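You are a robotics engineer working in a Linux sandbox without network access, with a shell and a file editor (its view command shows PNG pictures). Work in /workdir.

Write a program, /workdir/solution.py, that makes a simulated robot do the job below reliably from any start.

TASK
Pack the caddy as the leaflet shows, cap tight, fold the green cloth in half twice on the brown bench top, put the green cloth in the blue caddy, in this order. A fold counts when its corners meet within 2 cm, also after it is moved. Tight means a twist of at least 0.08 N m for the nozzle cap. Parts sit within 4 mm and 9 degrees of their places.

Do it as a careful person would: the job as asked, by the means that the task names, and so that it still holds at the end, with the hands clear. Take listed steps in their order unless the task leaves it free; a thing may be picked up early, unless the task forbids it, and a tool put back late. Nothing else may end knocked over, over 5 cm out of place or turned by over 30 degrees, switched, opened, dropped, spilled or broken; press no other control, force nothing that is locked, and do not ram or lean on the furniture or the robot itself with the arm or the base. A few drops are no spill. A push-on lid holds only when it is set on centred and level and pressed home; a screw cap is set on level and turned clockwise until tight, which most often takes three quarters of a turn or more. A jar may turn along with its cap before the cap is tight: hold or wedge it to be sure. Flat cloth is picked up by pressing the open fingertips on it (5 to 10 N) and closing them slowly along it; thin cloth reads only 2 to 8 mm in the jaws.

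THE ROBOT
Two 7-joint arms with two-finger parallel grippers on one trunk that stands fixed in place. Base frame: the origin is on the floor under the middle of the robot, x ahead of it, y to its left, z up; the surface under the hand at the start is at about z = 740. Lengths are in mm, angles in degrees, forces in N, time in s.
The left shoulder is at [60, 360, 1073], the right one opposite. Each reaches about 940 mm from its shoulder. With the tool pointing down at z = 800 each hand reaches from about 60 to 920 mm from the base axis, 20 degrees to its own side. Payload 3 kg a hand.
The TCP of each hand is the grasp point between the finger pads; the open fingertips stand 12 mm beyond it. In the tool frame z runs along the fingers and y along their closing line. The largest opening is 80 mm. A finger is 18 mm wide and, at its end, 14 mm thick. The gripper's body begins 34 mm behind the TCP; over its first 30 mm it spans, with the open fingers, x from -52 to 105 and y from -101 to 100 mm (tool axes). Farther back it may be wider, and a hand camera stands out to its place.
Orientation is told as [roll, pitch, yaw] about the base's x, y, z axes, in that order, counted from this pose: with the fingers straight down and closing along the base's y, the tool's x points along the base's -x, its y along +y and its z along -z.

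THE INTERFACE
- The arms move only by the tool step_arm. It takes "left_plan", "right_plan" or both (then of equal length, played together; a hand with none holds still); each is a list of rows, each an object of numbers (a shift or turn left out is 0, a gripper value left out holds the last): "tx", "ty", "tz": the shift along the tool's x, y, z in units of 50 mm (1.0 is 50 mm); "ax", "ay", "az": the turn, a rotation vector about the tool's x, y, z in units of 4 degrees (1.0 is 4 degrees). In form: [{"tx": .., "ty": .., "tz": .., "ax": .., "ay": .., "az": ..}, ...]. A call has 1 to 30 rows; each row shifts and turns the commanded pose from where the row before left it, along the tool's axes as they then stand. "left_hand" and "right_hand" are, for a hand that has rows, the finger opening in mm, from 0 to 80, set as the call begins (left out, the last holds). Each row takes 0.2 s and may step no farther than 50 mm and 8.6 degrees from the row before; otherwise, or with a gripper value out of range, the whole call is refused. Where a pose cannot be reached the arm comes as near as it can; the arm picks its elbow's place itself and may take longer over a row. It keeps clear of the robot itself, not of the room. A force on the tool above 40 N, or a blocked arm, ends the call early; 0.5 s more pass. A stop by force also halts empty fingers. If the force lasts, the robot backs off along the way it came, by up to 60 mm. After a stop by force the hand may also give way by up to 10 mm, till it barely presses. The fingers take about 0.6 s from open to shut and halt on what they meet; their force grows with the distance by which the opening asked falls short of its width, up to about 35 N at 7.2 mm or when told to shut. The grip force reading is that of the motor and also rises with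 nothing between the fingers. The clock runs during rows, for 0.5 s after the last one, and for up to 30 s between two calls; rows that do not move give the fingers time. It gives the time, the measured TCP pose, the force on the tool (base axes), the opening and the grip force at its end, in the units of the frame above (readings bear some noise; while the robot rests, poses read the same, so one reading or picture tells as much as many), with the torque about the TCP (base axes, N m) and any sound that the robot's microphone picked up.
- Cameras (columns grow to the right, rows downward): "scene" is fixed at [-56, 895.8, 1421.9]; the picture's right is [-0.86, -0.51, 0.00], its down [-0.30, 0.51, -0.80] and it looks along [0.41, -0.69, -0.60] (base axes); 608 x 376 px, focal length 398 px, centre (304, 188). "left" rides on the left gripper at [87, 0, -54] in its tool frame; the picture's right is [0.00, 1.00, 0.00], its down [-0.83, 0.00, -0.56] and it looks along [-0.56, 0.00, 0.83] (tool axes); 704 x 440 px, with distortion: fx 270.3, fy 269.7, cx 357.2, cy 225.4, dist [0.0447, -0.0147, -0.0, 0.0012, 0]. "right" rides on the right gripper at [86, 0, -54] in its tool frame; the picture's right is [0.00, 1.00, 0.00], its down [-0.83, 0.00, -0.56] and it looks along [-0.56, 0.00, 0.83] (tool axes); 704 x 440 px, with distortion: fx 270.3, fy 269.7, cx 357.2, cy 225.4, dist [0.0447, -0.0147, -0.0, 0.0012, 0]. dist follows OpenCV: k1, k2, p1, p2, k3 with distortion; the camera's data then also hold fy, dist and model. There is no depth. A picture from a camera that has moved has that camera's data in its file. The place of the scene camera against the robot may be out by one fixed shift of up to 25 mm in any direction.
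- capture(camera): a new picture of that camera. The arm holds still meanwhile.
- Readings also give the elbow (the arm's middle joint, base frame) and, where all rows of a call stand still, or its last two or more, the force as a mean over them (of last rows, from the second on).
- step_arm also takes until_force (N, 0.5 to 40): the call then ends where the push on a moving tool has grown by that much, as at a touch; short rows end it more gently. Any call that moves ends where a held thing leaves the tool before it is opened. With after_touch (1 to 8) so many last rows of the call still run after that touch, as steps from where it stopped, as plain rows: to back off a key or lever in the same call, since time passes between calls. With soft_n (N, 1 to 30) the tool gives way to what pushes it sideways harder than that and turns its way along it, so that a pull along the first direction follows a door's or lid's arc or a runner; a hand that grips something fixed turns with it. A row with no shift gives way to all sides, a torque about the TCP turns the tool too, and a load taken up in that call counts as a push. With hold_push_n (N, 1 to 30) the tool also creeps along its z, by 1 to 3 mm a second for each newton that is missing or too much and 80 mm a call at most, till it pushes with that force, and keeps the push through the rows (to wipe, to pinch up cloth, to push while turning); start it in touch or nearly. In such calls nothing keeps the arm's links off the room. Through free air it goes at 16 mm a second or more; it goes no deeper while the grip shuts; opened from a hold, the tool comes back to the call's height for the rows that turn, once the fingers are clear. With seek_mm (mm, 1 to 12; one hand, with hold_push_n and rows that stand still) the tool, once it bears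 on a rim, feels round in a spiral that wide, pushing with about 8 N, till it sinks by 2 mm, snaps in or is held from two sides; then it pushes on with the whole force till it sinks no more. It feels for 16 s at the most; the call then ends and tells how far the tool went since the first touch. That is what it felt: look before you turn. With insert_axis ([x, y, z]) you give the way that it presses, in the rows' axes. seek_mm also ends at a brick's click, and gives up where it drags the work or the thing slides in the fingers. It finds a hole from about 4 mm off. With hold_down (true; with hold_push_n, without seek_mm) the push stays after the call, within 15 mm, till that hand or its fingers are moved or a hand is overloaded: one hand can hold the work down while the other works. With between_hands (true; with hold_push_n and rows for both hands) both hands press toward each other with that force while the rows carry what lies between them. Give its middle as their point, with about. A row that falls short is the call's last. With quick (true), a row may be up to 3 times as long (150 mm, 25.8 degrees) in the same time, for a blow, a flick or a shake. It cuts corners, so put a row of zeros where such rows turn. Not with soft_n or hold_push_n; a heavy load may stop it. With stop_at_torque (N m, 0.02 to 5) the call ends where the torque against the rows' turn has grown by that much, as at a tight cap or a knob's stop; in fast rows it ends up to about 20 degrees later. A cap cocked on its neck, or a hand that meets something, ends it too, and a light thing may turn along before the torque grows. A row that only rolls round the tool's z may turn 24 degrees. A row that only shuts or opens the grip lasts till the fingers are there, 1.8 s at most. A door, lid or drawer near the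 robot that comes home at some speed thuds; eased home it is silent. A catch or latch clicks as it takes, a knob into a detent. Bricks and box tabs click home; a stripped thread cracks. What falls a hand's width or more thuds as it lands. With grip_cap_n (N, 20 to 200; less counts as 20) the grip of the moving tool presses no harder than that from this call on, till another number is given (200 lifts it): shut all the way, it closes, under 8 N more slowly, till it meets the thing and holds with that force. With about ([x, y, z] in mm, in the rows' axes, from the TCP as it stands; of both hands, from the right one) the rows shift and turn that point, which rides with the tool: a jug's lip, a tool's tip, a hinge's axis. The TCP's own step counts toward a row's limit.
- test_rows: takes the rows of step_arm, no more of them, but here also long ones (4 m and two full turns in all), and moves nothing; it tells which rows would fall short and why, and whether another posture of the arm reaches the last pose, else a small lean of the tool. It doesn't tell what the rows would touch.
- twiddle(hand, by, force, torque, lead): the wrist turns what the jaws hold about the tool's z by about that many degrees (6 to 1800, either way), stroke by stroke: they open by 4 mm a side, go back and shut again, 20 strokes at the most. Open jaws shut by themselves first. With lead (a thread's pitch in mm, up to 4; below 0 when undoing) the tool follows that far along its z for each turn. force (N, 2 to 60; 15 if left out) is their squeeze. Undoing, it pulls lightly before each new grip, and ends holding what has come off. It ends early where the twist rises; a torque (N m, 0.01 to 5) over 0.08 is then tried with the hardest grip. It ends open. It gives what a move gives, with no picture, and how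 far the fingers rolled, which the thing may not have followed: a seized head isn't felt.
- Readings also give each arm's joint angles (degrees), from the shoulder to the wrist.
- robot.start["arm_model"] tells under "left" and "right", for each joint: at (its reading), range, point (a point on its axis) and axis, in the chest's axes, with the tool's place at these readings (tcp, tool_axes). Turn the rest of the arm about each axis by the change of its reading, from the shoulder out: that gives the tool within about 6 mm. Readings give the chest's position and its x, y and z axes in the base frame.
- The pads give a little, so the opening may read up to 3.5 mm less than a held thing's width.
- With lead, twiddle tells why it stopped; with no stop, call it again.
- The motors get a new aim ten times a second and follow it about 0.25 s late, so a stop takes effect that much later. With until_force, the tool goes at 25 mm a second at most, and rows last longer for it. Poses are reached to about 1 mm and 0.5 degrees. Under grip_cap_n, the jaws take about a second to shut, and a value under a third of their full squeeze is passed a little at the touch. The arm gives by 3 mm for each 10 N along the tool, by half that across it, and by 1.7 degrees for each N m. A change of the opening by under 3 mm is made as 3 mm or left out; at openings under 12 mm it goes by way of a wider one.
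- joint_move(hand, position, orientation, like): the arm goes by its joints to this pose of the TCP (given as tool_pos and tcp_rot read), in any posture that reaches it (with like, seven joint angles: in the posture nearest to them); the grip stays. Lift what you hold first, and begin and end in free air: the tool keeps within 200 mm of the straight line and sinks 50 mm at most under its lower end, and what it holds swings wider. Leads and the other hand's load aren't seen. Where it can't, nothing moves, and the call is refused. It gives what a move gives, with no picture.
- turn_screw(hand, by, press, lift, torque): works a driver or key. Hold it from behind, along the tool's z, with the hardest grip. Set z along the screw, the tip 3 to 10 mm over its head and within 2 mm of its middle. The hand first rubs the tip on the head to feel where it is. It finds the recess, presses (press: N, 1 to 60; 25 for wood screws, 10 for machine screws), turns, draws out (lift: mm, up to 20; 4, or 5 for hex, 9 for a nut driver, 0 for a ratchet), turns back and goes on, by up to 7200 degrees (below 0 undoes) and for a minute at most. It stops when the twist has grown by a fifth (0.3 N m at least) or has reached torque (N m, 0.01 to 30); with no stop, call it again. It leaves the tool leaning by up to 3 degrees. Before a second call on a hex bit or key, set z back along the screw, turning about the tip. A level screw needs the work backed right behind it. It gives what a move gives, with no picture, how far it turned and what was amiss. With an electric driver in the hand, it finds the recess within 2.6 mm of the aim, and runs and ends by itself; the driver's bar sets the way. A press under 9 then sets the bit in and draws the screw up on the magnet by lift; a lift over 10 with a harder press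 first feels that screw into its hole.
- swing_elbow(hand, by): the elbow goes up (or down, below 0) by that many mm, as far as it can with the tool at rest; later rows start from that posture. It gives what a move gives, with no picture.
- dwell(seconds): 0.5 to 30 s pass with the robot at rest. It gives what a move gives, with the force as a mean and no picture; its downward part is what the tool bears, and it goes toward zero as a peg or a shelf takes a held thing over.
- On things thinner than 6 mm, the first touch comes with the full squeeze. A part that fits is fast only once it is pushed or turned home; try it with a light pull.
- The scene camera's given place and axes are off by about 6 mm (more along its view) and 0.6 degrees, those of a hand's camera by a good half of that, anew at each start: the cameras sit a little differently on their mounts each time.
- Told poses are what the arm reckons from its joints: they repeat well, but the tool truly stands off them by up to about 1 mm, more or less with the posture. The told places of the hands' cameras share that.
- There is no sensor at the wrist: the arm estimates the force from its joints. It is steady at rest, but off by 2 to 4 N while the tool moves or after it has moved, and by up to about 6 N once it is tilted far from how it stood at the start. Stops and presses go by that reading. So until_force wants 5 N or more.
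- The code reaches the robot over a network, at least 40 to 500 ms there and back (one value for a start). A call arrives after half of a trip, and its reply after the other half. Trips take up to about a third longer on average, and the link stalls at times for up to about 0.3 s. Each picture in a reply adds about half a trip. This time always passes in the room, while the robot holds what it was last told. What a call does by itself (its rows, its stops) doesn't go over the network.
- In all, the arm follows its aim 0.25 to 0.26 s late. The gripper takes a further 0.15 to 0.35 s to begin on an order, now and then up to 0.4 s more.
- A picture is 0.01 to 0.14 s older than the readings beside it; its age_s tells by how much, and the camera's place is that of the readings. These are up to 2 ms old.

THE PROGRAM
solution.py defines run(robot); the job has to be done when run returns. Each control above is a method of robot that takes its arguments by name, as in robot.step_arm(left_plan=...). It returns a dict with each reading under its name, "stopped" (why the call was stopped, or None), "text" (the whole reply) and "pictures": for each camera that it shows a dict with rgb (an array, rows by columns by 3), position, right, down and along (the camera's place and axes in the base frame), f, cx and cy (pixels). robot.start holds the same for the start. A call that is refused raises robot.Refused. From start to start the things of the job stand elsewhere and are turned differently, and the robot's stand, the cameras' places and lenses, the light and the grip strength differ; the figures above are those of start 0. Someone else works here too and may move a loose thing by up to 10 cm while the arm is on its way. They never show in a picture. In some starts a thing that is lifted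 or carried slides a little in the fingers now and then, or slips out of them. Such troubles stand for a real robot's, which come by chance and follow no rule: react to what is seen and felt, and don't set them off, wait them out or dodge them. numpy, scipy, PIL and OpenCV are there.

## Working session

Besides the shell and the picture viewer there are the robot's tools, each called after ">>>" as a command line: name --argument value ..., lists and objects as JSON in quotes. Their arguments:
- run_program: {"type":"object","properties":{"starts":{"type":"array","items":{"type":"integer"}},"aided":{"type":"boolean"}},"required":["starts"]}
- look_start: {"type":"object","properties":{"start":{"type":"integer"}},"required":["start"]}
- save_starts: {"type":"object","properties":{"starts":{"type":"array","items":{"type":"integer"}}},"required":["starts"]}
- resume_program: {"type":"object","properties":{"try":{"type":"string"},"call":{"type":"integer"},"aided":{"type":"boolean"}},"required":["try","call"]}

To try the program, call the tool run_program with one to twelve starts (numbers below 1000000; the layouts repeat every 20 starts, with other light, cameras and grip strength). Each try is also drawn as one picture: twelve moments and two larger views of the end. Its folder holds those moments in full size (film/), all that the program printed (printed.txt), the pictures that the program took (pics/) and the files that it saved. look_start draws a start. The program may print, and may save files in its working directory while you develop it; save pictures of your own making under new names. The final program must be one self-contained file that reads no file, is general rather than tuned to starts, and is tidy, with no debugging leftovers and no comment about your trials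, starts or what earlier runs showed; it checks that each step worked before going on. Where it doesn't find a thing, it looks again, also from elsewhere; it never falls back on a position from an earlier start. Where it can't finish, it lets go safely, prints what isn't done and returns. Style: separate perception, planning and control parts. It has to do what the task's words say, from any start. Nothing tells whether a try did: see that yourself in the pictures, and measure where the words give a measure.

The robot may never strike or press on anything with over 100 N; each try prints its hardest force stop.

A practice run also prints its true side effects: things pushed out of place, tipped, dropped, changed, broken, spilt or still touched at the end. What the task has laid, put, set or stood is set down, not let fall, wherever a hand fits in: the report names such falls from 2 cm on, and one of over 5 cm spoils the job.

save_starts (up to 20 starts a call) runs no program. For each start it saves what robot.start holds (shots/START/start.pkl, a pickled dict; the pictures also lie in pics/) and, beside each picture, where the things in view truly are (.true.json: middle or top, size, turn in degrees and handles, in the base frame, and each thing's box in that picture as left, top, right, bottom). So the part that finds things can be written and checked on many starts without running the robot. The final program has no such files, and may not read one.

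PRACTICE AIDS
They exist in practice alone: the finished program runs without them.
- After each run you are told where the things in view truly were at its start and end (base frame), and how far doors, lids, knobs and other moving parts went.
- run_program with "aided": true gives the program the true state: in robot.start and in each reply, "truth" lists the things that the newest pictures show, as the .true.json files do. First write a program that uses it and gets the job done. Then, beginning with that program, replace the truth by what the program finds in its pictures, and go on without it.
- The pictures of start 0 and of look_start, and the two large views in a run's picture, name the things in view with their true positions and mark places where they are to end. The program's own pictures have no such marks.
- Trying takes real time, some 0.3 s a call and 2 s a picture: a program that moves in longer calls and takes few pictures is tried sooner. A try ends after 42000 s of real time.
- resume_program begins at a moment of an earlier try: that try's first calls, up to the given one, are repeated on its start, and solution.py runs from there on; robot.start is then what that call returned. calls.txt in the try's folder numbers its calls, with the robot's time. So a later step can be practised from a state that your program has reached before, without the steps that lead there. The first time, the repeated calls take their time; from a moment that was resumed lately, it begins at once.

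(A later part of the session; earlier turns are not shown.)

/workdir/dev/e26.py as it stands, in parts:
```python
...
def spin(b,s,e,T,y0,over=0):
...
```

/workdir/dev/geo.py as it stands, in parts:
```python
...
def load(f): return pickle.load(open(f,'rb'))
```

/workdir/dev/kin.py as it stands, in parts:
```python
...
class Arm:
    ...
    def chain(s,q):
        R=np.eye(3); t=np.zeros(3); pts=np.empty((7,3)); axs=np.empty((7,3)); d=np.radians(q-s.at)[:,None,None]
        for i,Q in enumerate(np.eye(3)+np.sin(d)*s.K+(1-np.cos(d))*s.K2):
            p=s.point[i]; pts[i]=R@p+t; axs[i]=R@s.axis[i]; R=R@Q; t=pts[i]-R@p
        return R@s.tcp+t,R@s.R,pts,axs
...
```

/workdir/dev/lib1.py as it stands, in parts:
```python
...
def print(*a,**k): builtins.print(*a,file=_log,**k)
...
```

View /workdir/dev/v.png

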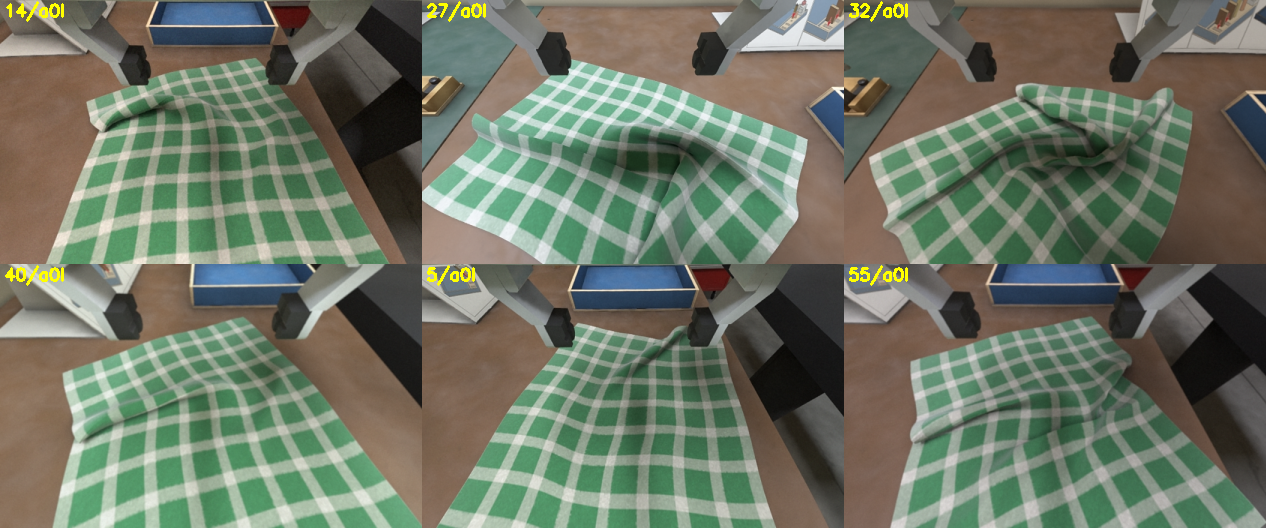

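```bash
cd /workdir
tail -22 runs/031_start27/log.txt | cut -c1-200; tail -12 runs/031_start14/log.txt | cut -c1-200;  cat runs/031_start185/log.txt runs/031_start180/log.txt | cut -c1-200
```

```text
t 62.8 (555) l [454.5, 219.0, 754.0] [-0.1, -0.4, 0.2] e [ 1.5 -1.  -1. ] F [3.9, -0.6, 6.9] w 77.6 0.1 q [ 35  24 -10 148  27   8   0]
t 64.0 (566) l [453.5, 219.1, 881.7] [0.4, -0.2, 0.2] e [-1.   0.1 -2.3] F [1.3, 0.4, -0.4] w 77.6 0.1 q [ 50  -1 -30 153  -2  28  21]
CLOTH b [[624, 30, 741], [596, 52, 741], [270, 251, 737], [272, 197, 738]] top 773.0 open 0.48 outline [[272, 197], [624, 30], [649, 163], [353, 352]]
CHOOSE fold (np.float64(21.369999397606595), 300, 0)
EDGE [-24.3 224.    0. ] [58. 52.  0.] [ 339.3 -183.     0. ] droop [737. 738.]
plan right 25.4 [ 85  26 -20 137 152  56 -73] -> [50 52 -4 77 72 27 75]
t 71.8 (587) r [265.4, 176.4, 842.3] [70.0, 0.3, -1.8] e [0.4 0.4 0.3] F [-1.6, -1.0, 5.1] w 59.8 0.0 q [ 84  26 -19 136 152  56 -72]
plan left 10.5 [-26  13 -20 160  46  79 -87] -> [ -8  22   1 124  62  54  31]
t 75.3 (596) l [264.9, 400.2, 841.9] [-70.2, -0.3, 2.0] e [-0.1  0.2 -0.1] F [1.8, 2.0, -2.2] w 77.6 0.0 q [-26  13 -20 160  46  79 -88]
t 77.2 (601) l [264.2, 392.1, 747.6] [-69.9, 0.1, 1.9] e [-0.8  0.1  0.6] F [1.7, 0.5, -1.0] w 77.6 0.1 q [-27  35 -14 152  56  73 -99]
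t 77.2 (601) r [264.9, 183.8, 747.1] [69.8, -0.1, -2.1] e [-0.1 -0.2  0.1] F [-0.7, 0.0, 4.4] w 79.8 0.1 q [ 83  42 -17 129 157  64 -75]
t 78.7 (610) l [264.6, 330.1, 746.9] [-69.8, 0.1, 1.9] e [-0.4  0.1 -0.1] F [2.9, 2.4, -2.0] w 77.6 0.1 q [ -24   34   -7  157   66   69 -102]
t 78.7 (610) r [265.4, 246.3, 746.7] [70.1, -0.4, -2.4] e [ 0.4  0.3 -0.3] F [-2.9, -1.6, 4.6] w 79.8 0.0 q [ 84  46 -16 118 159  57 -73]
CLOTH c0 [[624, 30, 741], [596, 52, 741], [270, 251, 737], [281, 200, 727]] top 773.0 open 0.48 outline [[281, 200], [624, 30], [649, 163], [353, 352]]
t 81.6 (638) l [264.6, 330.0, 746.9] [-69.9, 0.1, 1.9] e [-0.4  0.  -0.1] F [2.7, 2.4, -1.9] w 0.0 19.8 q [ -24   34   -7  157   66   69 -102]
t 81.6 (638) r [265.2, 246.1, 746.6] [70.1, -0.4, -2.3] e [ 0.2  0.1 -0.4] F [-2.9, -2.3, 4.0] w 1.6 24.6 q [ 84  46 -16 118 159  57 -73]
CLAMP [0.0, 1.6]
CLOTH c1 [[624, 30, 741], [596, 52, 741], [270, 251, 745], [281, 202, 728]] top 773.0 open 0.48 outline [[281, 202], [624, 30], [649, 163], [353, 352]]
hem -10.5 ins 19.5
t 82.9 (652) l [264.5, 329.8, 752.4] [-69.9, 0.1, 1.9] e [-290.5   -3.2  -49.6] F [2.8, 2.6, -3.0] w 0.0 19.3 q [ -24   32   -7  158   66   69 -101]
t 82.9 (652) r [265.1, 246.1, 767.1] [70.0, -0.4, -2.3] e [-289.9    3.1  -34.9] F [-1.2, 0.7, 1.5] w 1.6 25.2 q [ 84  43 -16 120 158  56 -72]
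   TXT ["left hand out of reach, approached as far as the arm can: row 1 (row 1: the arm would meet the robot's body; short by 15.0 mm and 0.0 degrees)"]
t 85.6 (676) l [414.8, 226.2, 747.4] [-70.2, 0.1, 2.0] e [-0.2 -0.8  0.4] F [1.7, 0.5, 3.0] w 0.0 24.0 q [-12  36   7 142  84  66 -87]
t 85.6 (676) r [415.6, 134.4, 747.5] [69.7, -0.3, -2.1] e [ 0.6 -0.1  0.5] F [-0.2, 3.5, 2.6] w 2.4 35.3 q [ 41  44   4 119 130  56 -79]
CLAMP [0.0, 2.4]
CLOTH c1 [[419, 130, 749], [407, 105, 750], [658, -11, 741], [686, 18, 741]] top 782.0 open 0.46 outline [[407, 105], [658, -11], [799, 90], [447, 249]]
hem 2.0 ins 17.0
t 92.2 (747) l [635.1, 229.8, 800.8] [0.3, 45.2, 90.0] e [ 0.1 -0.2 -1.2] F [-2.0, -1.1, 0.3] w 0.0 24.7 q [ -4  36   7 114  61  48  43]
t 92.2 (747) r [635.8, 131.2, 803.1] [0.7, 44.8, -89.3] e [ 0.8 -0.3  1.1] F [-0.3, 0.8, 1.8] w 2.4 35.4 q [29 52 10 87 66 31 68]
CLOTH d0 [[635, 126, 805], [623, 111, 826], [668, -11, 741], [681, 28, 741]] top 826.0 open 0.33 outline [[508, 29], [668, -11], [732, 149], [490, 193]]
far [674.5   8.5   0. ] [732. 149.   0.]
t 94.3 (774) l [638.5, 134.2, 773.0] [0.3, 45.2, 90.0] e [-2.  13.2  3. ] F [-0.3, -1.7, -0.6] w 0.0 24.7 q [  3  42  12 109  66  41  45]
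t 94.3 (774) r [641.8, 39.1, 779.8] [0.3, 43.7, -89.9] e [ 1.3 16.6  9.8] F [1.1, 4.7, 5.7] w 2.4 35.6 q [21 49 11 96 68 33 58]
   STOP stopped in row 8 (right hand): the force on the tool passed its limit at 40 N (the readings are from after the stop); the commanded pose is now the me
plan right -3.1 [ 60  28   0 128 145  49 -75] -> [ 60  43  -1 121 148  57 -81]
plan right 13.1 [ 50  25  20 134 159  47 -90] -> [ 52  42  16 128 158  56 -96]
t 4.6 (10) r [212.9, 199.7, 850.2] [70.1, 0.1, -1.8] e [-0.1 -0.3  0.2] F [4.2, 0.7, 0.4] w 79.9 0.1 q [ 49  25  20 134 158  47 -90]
t 9.3 (20) r [213.2, 200.1, 746.9] [70.1, 0.1, -1.8] e [ 0.2  0.1 -0.1] F [3.4, 0.7, 2.3] w 79.9 0.1 q [ 51  42  17 128 157  56 -96]
t 10.7 (23) r [214.6, 200.0, 747.2] [70.1, 0.1, -2.0] e [-23.4   0.    0.2] F [1.8, 0.7, 1.1] w 79.9 0.0 q [ 51  42  17 128 157  56 -96]
   STOP stopped in row 4 (right hand): the force on the tool changed by as much as was asked; the commanded pose now lies on the row's line, as far along as t
PROBE+ right 88 [-30.4 200.  747.2]
t 11.6 (25) r [212.1, 200.0, 747.0] [70.1, 0.1, -1.8] e [ 0.5  0.  -0.2] F [3.1, 0.9, 0.6] w 79.9 0.1 q [ 51  42  17 128 157  56 -96]
t 15.6 (34) r [203.1, 199.9, 747.0] [70.1, 0.1, -1.8] e [16.5 -0.1 -0.2] F [3.4, 0.6, 0.7] w 79.9 0.1 q [ 52  42  17 129 158  56 -97]
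PROBE- right 88 [-41.9 199.9 747. ]
t 16.4 (37) r [207.3, 200.3, 746.9] [70.1, 0.1, -1.8] e [-0.   0.4 -0.2] F [1.6, 0.5, 0.9] w 79.9 0.1 q [ 52  42  17 128 158  56 -97]
t 17.7 (39) r [206.7, 199.8, 857.3] [69.9, 0.2, -1.9] e [-0.7 -0.1  0.2] F [3.6, 0.5, 0.3] w 79.9 0.1 q [ 50  24  21 135 159  46 -90]
```

```bash
cd /workdir; grep -h -B2 "would meet" runs/*/log.txt | cut -c1-210 | head -40; cat > /tmp/a.py <<'E'
exec(open('dev/lib1.py').read().split("_log=")[0]); exec(open('dev/kin.py').read()); exec(open('dev/lib2.py').read()); exec(open('dev/lib3.py').read())
import glob
s=pickle.load(open('shots/7/start.pkl','rb')); arm={h:Arm(s,h) for h in H}
out=[]
for f in glob.glob('runs/0[23]*/log.txt'):
    for l in open(f):
        m=re.match(r't \S+ \S+ ([lr]) \[.*q \[(.*)\]',l)
        if not m: continue
        h='left' if m.group(1)=='l' else 'right'; q=np.array(m.group(2).split(),float); c,R,pts,ax=arm[h].chain(q)
        o=pts[0]; w=pts[4]; out.append((np.linalg.norm((w-o)[:2]),np.linalg.norm(w-o),np.linalg.norm((c-207*R[:,2]-o)[:2]),w[2],h,q,f[5:16]))
out.sort(key=lambda r:r[0]); seen=set()
for r in out[:60]:
    k=tuple((r[5]/6).round())
    if k in seen: continue
    seen.add(k); print(np.round(r[:4]),r[4],r[5].astype(int),r[6])
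E
python3 /tmp/a.py
```

```text
t 54.3 (240) r [444.2, 158.8, 861.8] [-0.2, 0.1, 11.8] e [ 2.6 -3.3  1.8] F [2.2, -0.8, 0.6] w 39.8 0.1 q [ 39  33  15 105 -12  43  50]
t 54.3 (240) l [570.4, 215.5, 860.2] [0.2, -0.1, -141.1] e [-2.2 49.4  0.2] F [0.6, 0.7, 0.5] w 40.3 0.1 q [-61  79  85 125 -84  80 -78]
   TXT ['left hand out of reach, approached as far as the arm can: row 2 (row 2: the arm would meet the other arm; short by 10.0 mm and 7.0 degrees)']
--
t 55.2 (242) l [570.6, 216.0, 859.9] [0.2, -0.1, -141.1] e [-2.  49.9 97.9] F [1.2, 0.9, 0.6] w 40.3 0.1 q [-61  79  85 125 -84  79 -78]
   STOP stopped in row 1 (left hand): the arm was blocked (arm near the other arm); the commanded pose is now the measured one
   TXT ['left hand out of reach, approached as far as the arm can: row 1 (row 1: the arm would meet the other arm; short by 22.0 mm and 0.0 degrees)', 'right hand out of reach, approached as far as the arm can:
--
t 66.8 (263) l [570.7, 235.5, 830.2] [0.2, -0.1, -141.1] e [  10.3  157.5 -300.8] F [1.4, 0.1, 0.4] w 0.0 24.5 q [-64  91  86 125 -93  87 -80]
t 66.8 (263) r [444.9, 165.6, 835.3] [-0.2, 0.1, 11.9] e [  22.9   87.6 -295.7] F [0.7, 0.3, -0.3] w 0.0 27.3 q [ 40  37  14 103 -13  42  50]
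   TXT ['right hand out of reach, approached as far as the arm can: row 1 (row 1: the arm would meet the other arm; short by 14.0 mm and 0.0 degrees)']
--
t 71.3 (273) l [567.2, 221.0, 896.4] [0.4, 0.1, -149.5] e [   1.3 -112.     0.4] F [0.5, 0.3, 0.1] w 0.0 25.0 q [-63  85  92 126 -85  88 -87]
t 71.3 (273) r [434.6, 162.3, 914.0] [-0.1, 0.1, 2.3] e [  12.6 -170.7   18. ] F [1.4, -0.7, -0.6] w 0.0 27.3 q [ 41  28  15 105  -9  48  58]
   TXT ['right hand out of reach, approached as far as the arm can: row 1 (row 1: the arm would meet the other arm; short by 11.0 mm and 0.0 degrees)']
--
t 105.9 (338) l [322.5, 98.4, 929.5] [0.3, 0.0, -25.2] e [  0.5 213.4  -1.5] F [1.0, 0.3, -0.7] w 0.0 27.1 q [-70  41 109 156 -51  53  57]
t 105.9 (338) r [519.8, 61.7, 932.2] [0.0, 0.4, 150.8] e [ -1.3 176.7   1.2] F [0.3, 0.6, -0.1] w 0.0 27.5 q [ 15  25  30 110 -17  49 -97]
   TXT ['left hand out of reach, approached as far as the arm can: row 8 (row 8: the arm would meet the other arm; short by 11.0 mm and 2.0 degrees)']
--
t 107.9 (343) l [322.2, 81.1, 925.7] [0.0, -0.3, -24.4] e [  1.8  60.1 151.7] F [0.4, 1.0, -0.1] w 0.0 27.0 q [-66  38 107 155 -50  50  58]
t 107.9 (343) r [519.9, 38.0, 925.5] [0.0, 0.5, 152.2] e [ -1.2  17.  151.5] F [1.0, -0.9, -0.9] w 0.0 27.3 q [  12   23   30  114  -16   47 -100]
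   TXT ['left hand out of reach, approached as far as the arm can: row 2 (row 2: the arm would meet the other arm; short by 11.0 mm and 1.0 degrees)']
--
t 66.2 (293) r [461.5, 64.7, 862.1] [0.1, 0.1, 10.8] e [ 1.2 -1.9  2.1] F [-0.4, 0.2, -0.2] w 40.0 0.2 q [ 38  24   9 120  -6  37  40]
t 66.2 (293) l [589.4, 110.7, 859.2] [-0.1, -0.2, -147.6] e [-1.7 38.3 -0.8] F [-1.4, 1.7, 0.3] w 40.0 0.1 q [-43  75  81 114 -79  77 -80]
   TXT ['left hand out of reach, approached as far as the arm can: row 3 (row 3: the arm would meet the other arm; short by 9.0 mm and 7.0 degrees)']
t 67.2 (295) r [462.2, 65.1, 822.2] [0.1, 0.1, 10.9] e [ 1.9 -1.5 60.2] F [-1.6, 0.7, 1.3] w 40.0 0.1 q [ 38  29   8 119  -7  32  40]
t 67.2 (295) l [589.1, 110.7, 859.5] [-0.1, -0.2, -147.5] e [-2.  38.3 97.5] F [-0.3, -0.4, 0.3] w 40.0 0.0 q [-43  75  81 114 -79  76 -80]
   TXT ['left hand out of reach, approached as far as the arm can: row 1 (row 1: the arm would meet the other arm; short by 44.0 mm and 0.0 degrees)']
--
t 78.6 (317) l [589.3, 120.5, 834.5] [0.0, -0.2, -147.5] e [  11.1  142.5 -296.5] F [-1.1, 0.7, 0.4] w 0.0 22.6 q [-46  94  88 114 -94  90 -79]
t 78.6 (317) r [461.7, 66.0, 803.7] [0.1, 0.1, 10.8] e [  19.7   88.  -327.3] F [-1.9, -0.9, 1.3] w 0.0 23.2 q [ 39  31   7 119  -7  30  41]
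   TXT ['right hand out of reach, approached as far as the arm can: row 1 (row 1: the arm would meet the other arm; short by 14.0 mm and 0.0 degrees)']
--
t 81.6 (324) l [588.9, 97.2, 883.7] [-0.1, -0.2, -154.0] e [   8.1 -135.8  -12.3] F [0.3, 0.2, -0.3] w 0.0 23.1 q [-42  91  93 112 -90  93 -84]
t 81.6 (324) r [454.5, 57.0, 899.4] [0.1, 0.0, 3.0] e [  12.5 -176.     3.4] F [-0.8, 1.3, 0.7] w 0.0 23.5 q [ 39  18   8 122  -4  40  46]
   TXT ['left hand out of reach, approached as far as the arm can: row 5 (row 5: the arm would meet the other arm; short by 16.0 mm and 1.0 degrees)']
--
t 119.6 (489) l [471.6, 103.6, 929.7] [-0.1, 0.2, -26.9] e [-13.4 318.6  -1.3] F [-1.0, 0.4, 0.5] w 3.0 7.8 q [-54  58  91 134 -65  69  48]
[ 205.  213.  233. 1015.] left [ 71  18 -87 174  77  64 -88] 025_start7/
[ 208.  230.  296. 1170.] left [ 11 -38  -9 171  -7  47  99] 028_start25
[ 210.  230.  297. 1167.] left [ -1 -37  -6 171  -5  46  88] 030_start92
[211. 224. 234. 998.] left [ 56  21 -71 172  81  64 -92] 025_start7/
[ 212.  213.  243. 1054.] left [-151   11  163  174   84   27  -58] 020_start7/
[ 212.  235.  299. 1175.] left [ 13 -38 -10 170  -9  48 101] 028_start45
[ 212.  213.  277. 1064.] left [ 30 -21 -53 174  47  39 -52] 025_start7/
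[ 213.  235.  301. 1172.] left [ 10 -37  -7 170  -6  47  98] 028_start5/
[217. 247. 218. 956.] left [ 39  26 -42 168 100  64 -96] 027_start7/
[218. 247. 220. 957.] left [ 39  26 -43 168  99  64 -96] 027_start7/
[ 220.  241.  308. 1172.] left [ 15 -35  -2 169  -2  46 104] 028_start27
[ 220.  241.  308. 1171.] left [ 16 -35  -4 169  -3  46 105] 030_start67
[224. 252. 232. 956.] left [ 42  33 -52 167  96  72 -98] 025_start7/
[ 226.  247.  313. 1173.] left [ 12 -34  -6 168  -4  46 100] 021_start5/
[ 228.  247.  315. 1169.] left [ -4 -33  -8 168  -6  46  83] 021_start20
[231. 258. 244. 959.] left [ 44  34 -54 166  91  72 -99] 025_start7/
[ 234.  241.  278. 1017.] left [ 23   6 -63 169  57  54 -85] 025_start7/
[235. 247. 304. 997.] left [  28  -32 -108  168  -14   46  -47] 025_start0/
[ 236.  247.  307. 1002.] left [  27  -32 -106  168  -14   45  -47] 025_start0/
[236. 275. 307. 932.] left [  49  -40 -133  163  -24   35  -44] 025_start0/
[236. 275. 306. 932.] left [  50  -40 -133  163  -23   36  -45] 025_start0/
[237. 258. 253. 972.] left [ 47  30 -57 166  89  70 -96] 025_start7/
[ 240.  247.  275. 1016.] left [ 32   6 -54 168  71  52 -81] 025_start25
[ 241.  241.  308. 1067.] left [ 22 -16 -55 169  41  46 -56] 025_start25
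[243. 286. 235. 921.] left [  15   36  -36  161   84   89 -103] 028_start27
[245. 303. 233. 894.] left [  14   42  -32  158   86   90 -106] 028_start27
[ 246.  252.  291. 1015.] left [ 23   9 -61 167  54  56 -86] 025_start7/
[246. 275. 260. 950.] left [ 31  34 -49 163  89  69 -99] 027_start7/
[246. 303. 236. 896.] left [  14   42  -33  158   86   90 -106] 028_start27
[ 248.  258.  316. 1000.] left [  31  -32 -108  166  -16   49  -49] 025_start0/
[248. 286. 320. 930.] left [  53  -42 -132  161  -22   35  -41] 025_start0/
[249. 286. 316. 932.] left [  52  -40 -133  161  -26   40  -45] 025_start0/
[ 250.  252.  304. 1037.] left [ 42  -4 -77 167  50  49 -71] 027_start7/
[ 250.  258.  322. 1010.] left [   1    6   -5  166   -3   43 -182] 023_start0/
[250. 264. 322. 990.] left [   1   11   -3  165   -1   39 -181] 023_start0/
[ 251.  269.  339. 1171.] left [ 10 -28  -8 164  -5  44  97] 030_start5/
[ 251.  258.  288. 1014.] left [ 28   9 -55 166  68  55 -82] 025_start25
[ 251.  258.  289. 1014.] left [ 33   9 -55 166  66  55 -82] 025_start25
[ 251.  269.  339. 1170.] left [ 12 -28 -10 164  -7  44  98] 030_start25
[ 252.  252.  310. 1053.] left [ 31  -8 -56 167  50  48 -65] 025_start25
[ 252.  269.  339. 1169.] left [ -3 -28 -12 164  -8  44  82] 028_start15
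[ 252.  258.  290. 1016.] left [ 32   8 -54 166  66  55 -82] 025_start25
[ 252.  258.  298. 1017.] left [ 22   9 -60 166  53  57 -87] 025_start7/
[253. 303. 255. 906.] left [ -24   32   -7  158   66   69 -101] 031_start27
```

```bash
cd /workdir; cat > /tmp/a.py <<'E'
exec(open('dev/lib1.py').read().split("_log=")[0]); exec(open('dev/kin.py').read()); exec(open('dev/lib2.py').read()); exec(open('dev/lib3.py').read())
import glob
s=pickle.load(open('shots/7/start.pkl','rb')); arm={h:Arm(s,h) for h in H}
out=[]
for f in glob.glob('runs/0[23]*/log.txt'):
    L=open(f).read().split('\n')
    for i,l in enumerate(L):
        m=re.match(r't \S+ \S+ (l) \[.*q \[(.*)\]',l)
        if not m: continue
        h='left'; q=np.array(m.group(2).split(),float); c,R,pts,ax=arm[h].chain(q)
        if q[3]<145: continue
        o=pts[0]; w=pts[4]; bad=any("left hand out" in x and "robot's body" in x for x in L[i+1:i+4])
        out.append((np.linalg.norm((w+90*ax[5]-o)[:2]),np.linalg.norm((w-90*ax[5]-o)[:2]),np.linalg.norm((c+R@[100,0,-68]-o)[:2]),(c+R@[100,0,-68])[2],w[2],bad,q,f[5:16]))
for key in (0,2):
  out.sort(key=lambda r:r[key]); seen=set()
  for r in out[:22]+[r for r in out if r[5]]:
    k=tuple((r[6]/6).round())+(r[5],)
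    if k in seen: continue
    seen.add(k); print(np.round(r[:5]),r[5],r[6].astype(int),r[7])
  print()
E
python3 /tmp/a.py
```

```text
[ 123.  291.   99.  856. 1015.] True [ 71  18 -87 174  77  64 -88] 025_start7/
[ 126.  298.  171.  897. 1054.] False [-151   11  163  174   84   27  -58] 020_start7/
[127. 299. 100. 839. 998.] True [ 56  21 -71 172  81  64 -92] 025_start7/
[128. 307. 112. 796. 956.] False [ 39  26 -42 168 100  64 -96] 027_start7/
[128. 307. 111. 797. 957.] False [ 39  26 -43 168  99  64 -96] 027_start7/
[135. 313. 109. 796. 956.] True [ 42  33 -52 167  96  72 -98] 025_start7/
[144. 320. 112. 799. 959.] True [ 44  34 -54 166  91  72 -99] 025_start7/
[147. 325. 122. 796. 955.] False [ 42  34 -52 165  95  72 -96] 025_start7/
[150. 326. 124. 810. 972.] False [ 47  30 -57 166  89  70 -96] 025_start7/
[ 158.  280.  161.  917. 1064.] False [ 30 -21 -53 174  47  39 -52] 025_start7/
[ 159.  326.  149.  856. 1016.] False [ 32   6 -54 168  72  52 -81] 025_start25
[159. 328. 109. 794. 921.] True [  15   36  -36  161   84   89 -103] 028_start27
[159. 334. 126. 791. 950.] False [ 31  34 -49 163  89  69 -99] 027_start7/
[162. 329. 106. 769. 894.] False [  14   42  -32  158   86   90 -106] 028_start27
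[164. 331. 107. 770. 896.] False [  14   42  -33  158   86   90 -106] 028_start27
[165. 345. 164. 796. 956.] False [ 42  27 -41 162 101  62 -89] 027_start5/
[ 169.  312.  139.  856. 1017.] True [ 23   6 -63 169  57  54 -85] 025_start7/
[178. 335. 105. 777. 906.] True [ -24   32   -7  158   66   69 -101] 031_start27

[ 123.  291.   99.  856. 1015.] True [ 71  18 -87 174  77  64 -88] 025_start7/
[127. 299. 100. 839. 998.] True [ 56  21 -71 172  81  64 -92] 025_start7/
[179. 335. 104. 770. 897.] False [ -24   34   -7  157   66   69 -102] 031_start27
[178. 335. 105. 777. 906.] True [ -24   32   -7  158   66   69 -101] 031_start27
[162. 329. 106. 769. 894.] False [  14   42  -32  158   86   90 -106] 028_start27
[164. 331. 107. 770. 896.] False [  14   42  -33  158   86   90 -106] 028_start27
[135. 313. 109. 796. 956.] True [ 42  33 -52 167  96  72 -98] 025_start7/
[159. 328. 109. 794. 921.] True [  15   36  -36  161   84   89 -103] 028_start27
[128. 307. 111. 797. 957.] False [ 39  26 -43 168  99  64 -96] 027_start7/
[144. 320. 112. 799. 959.] True [ 44  34 -54 166  91  72 -99] 025_start7/
[128. 307. 112. 796. 956.] False [ 39  26 -42 168 100  64 -96] 027_start7/
[203. 358. 118. 770. 894.] False [   8   46  -38  153   77   93 -106] 028_start27
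[147. 325. 122. 796. 955.] False [ 42  34 -52 165  95  72 -96] 025_start7/
[ 169.  312.  139.  856. 1017.] True [ 23   6 -63 169  57  54 -85] 025_start7/
```

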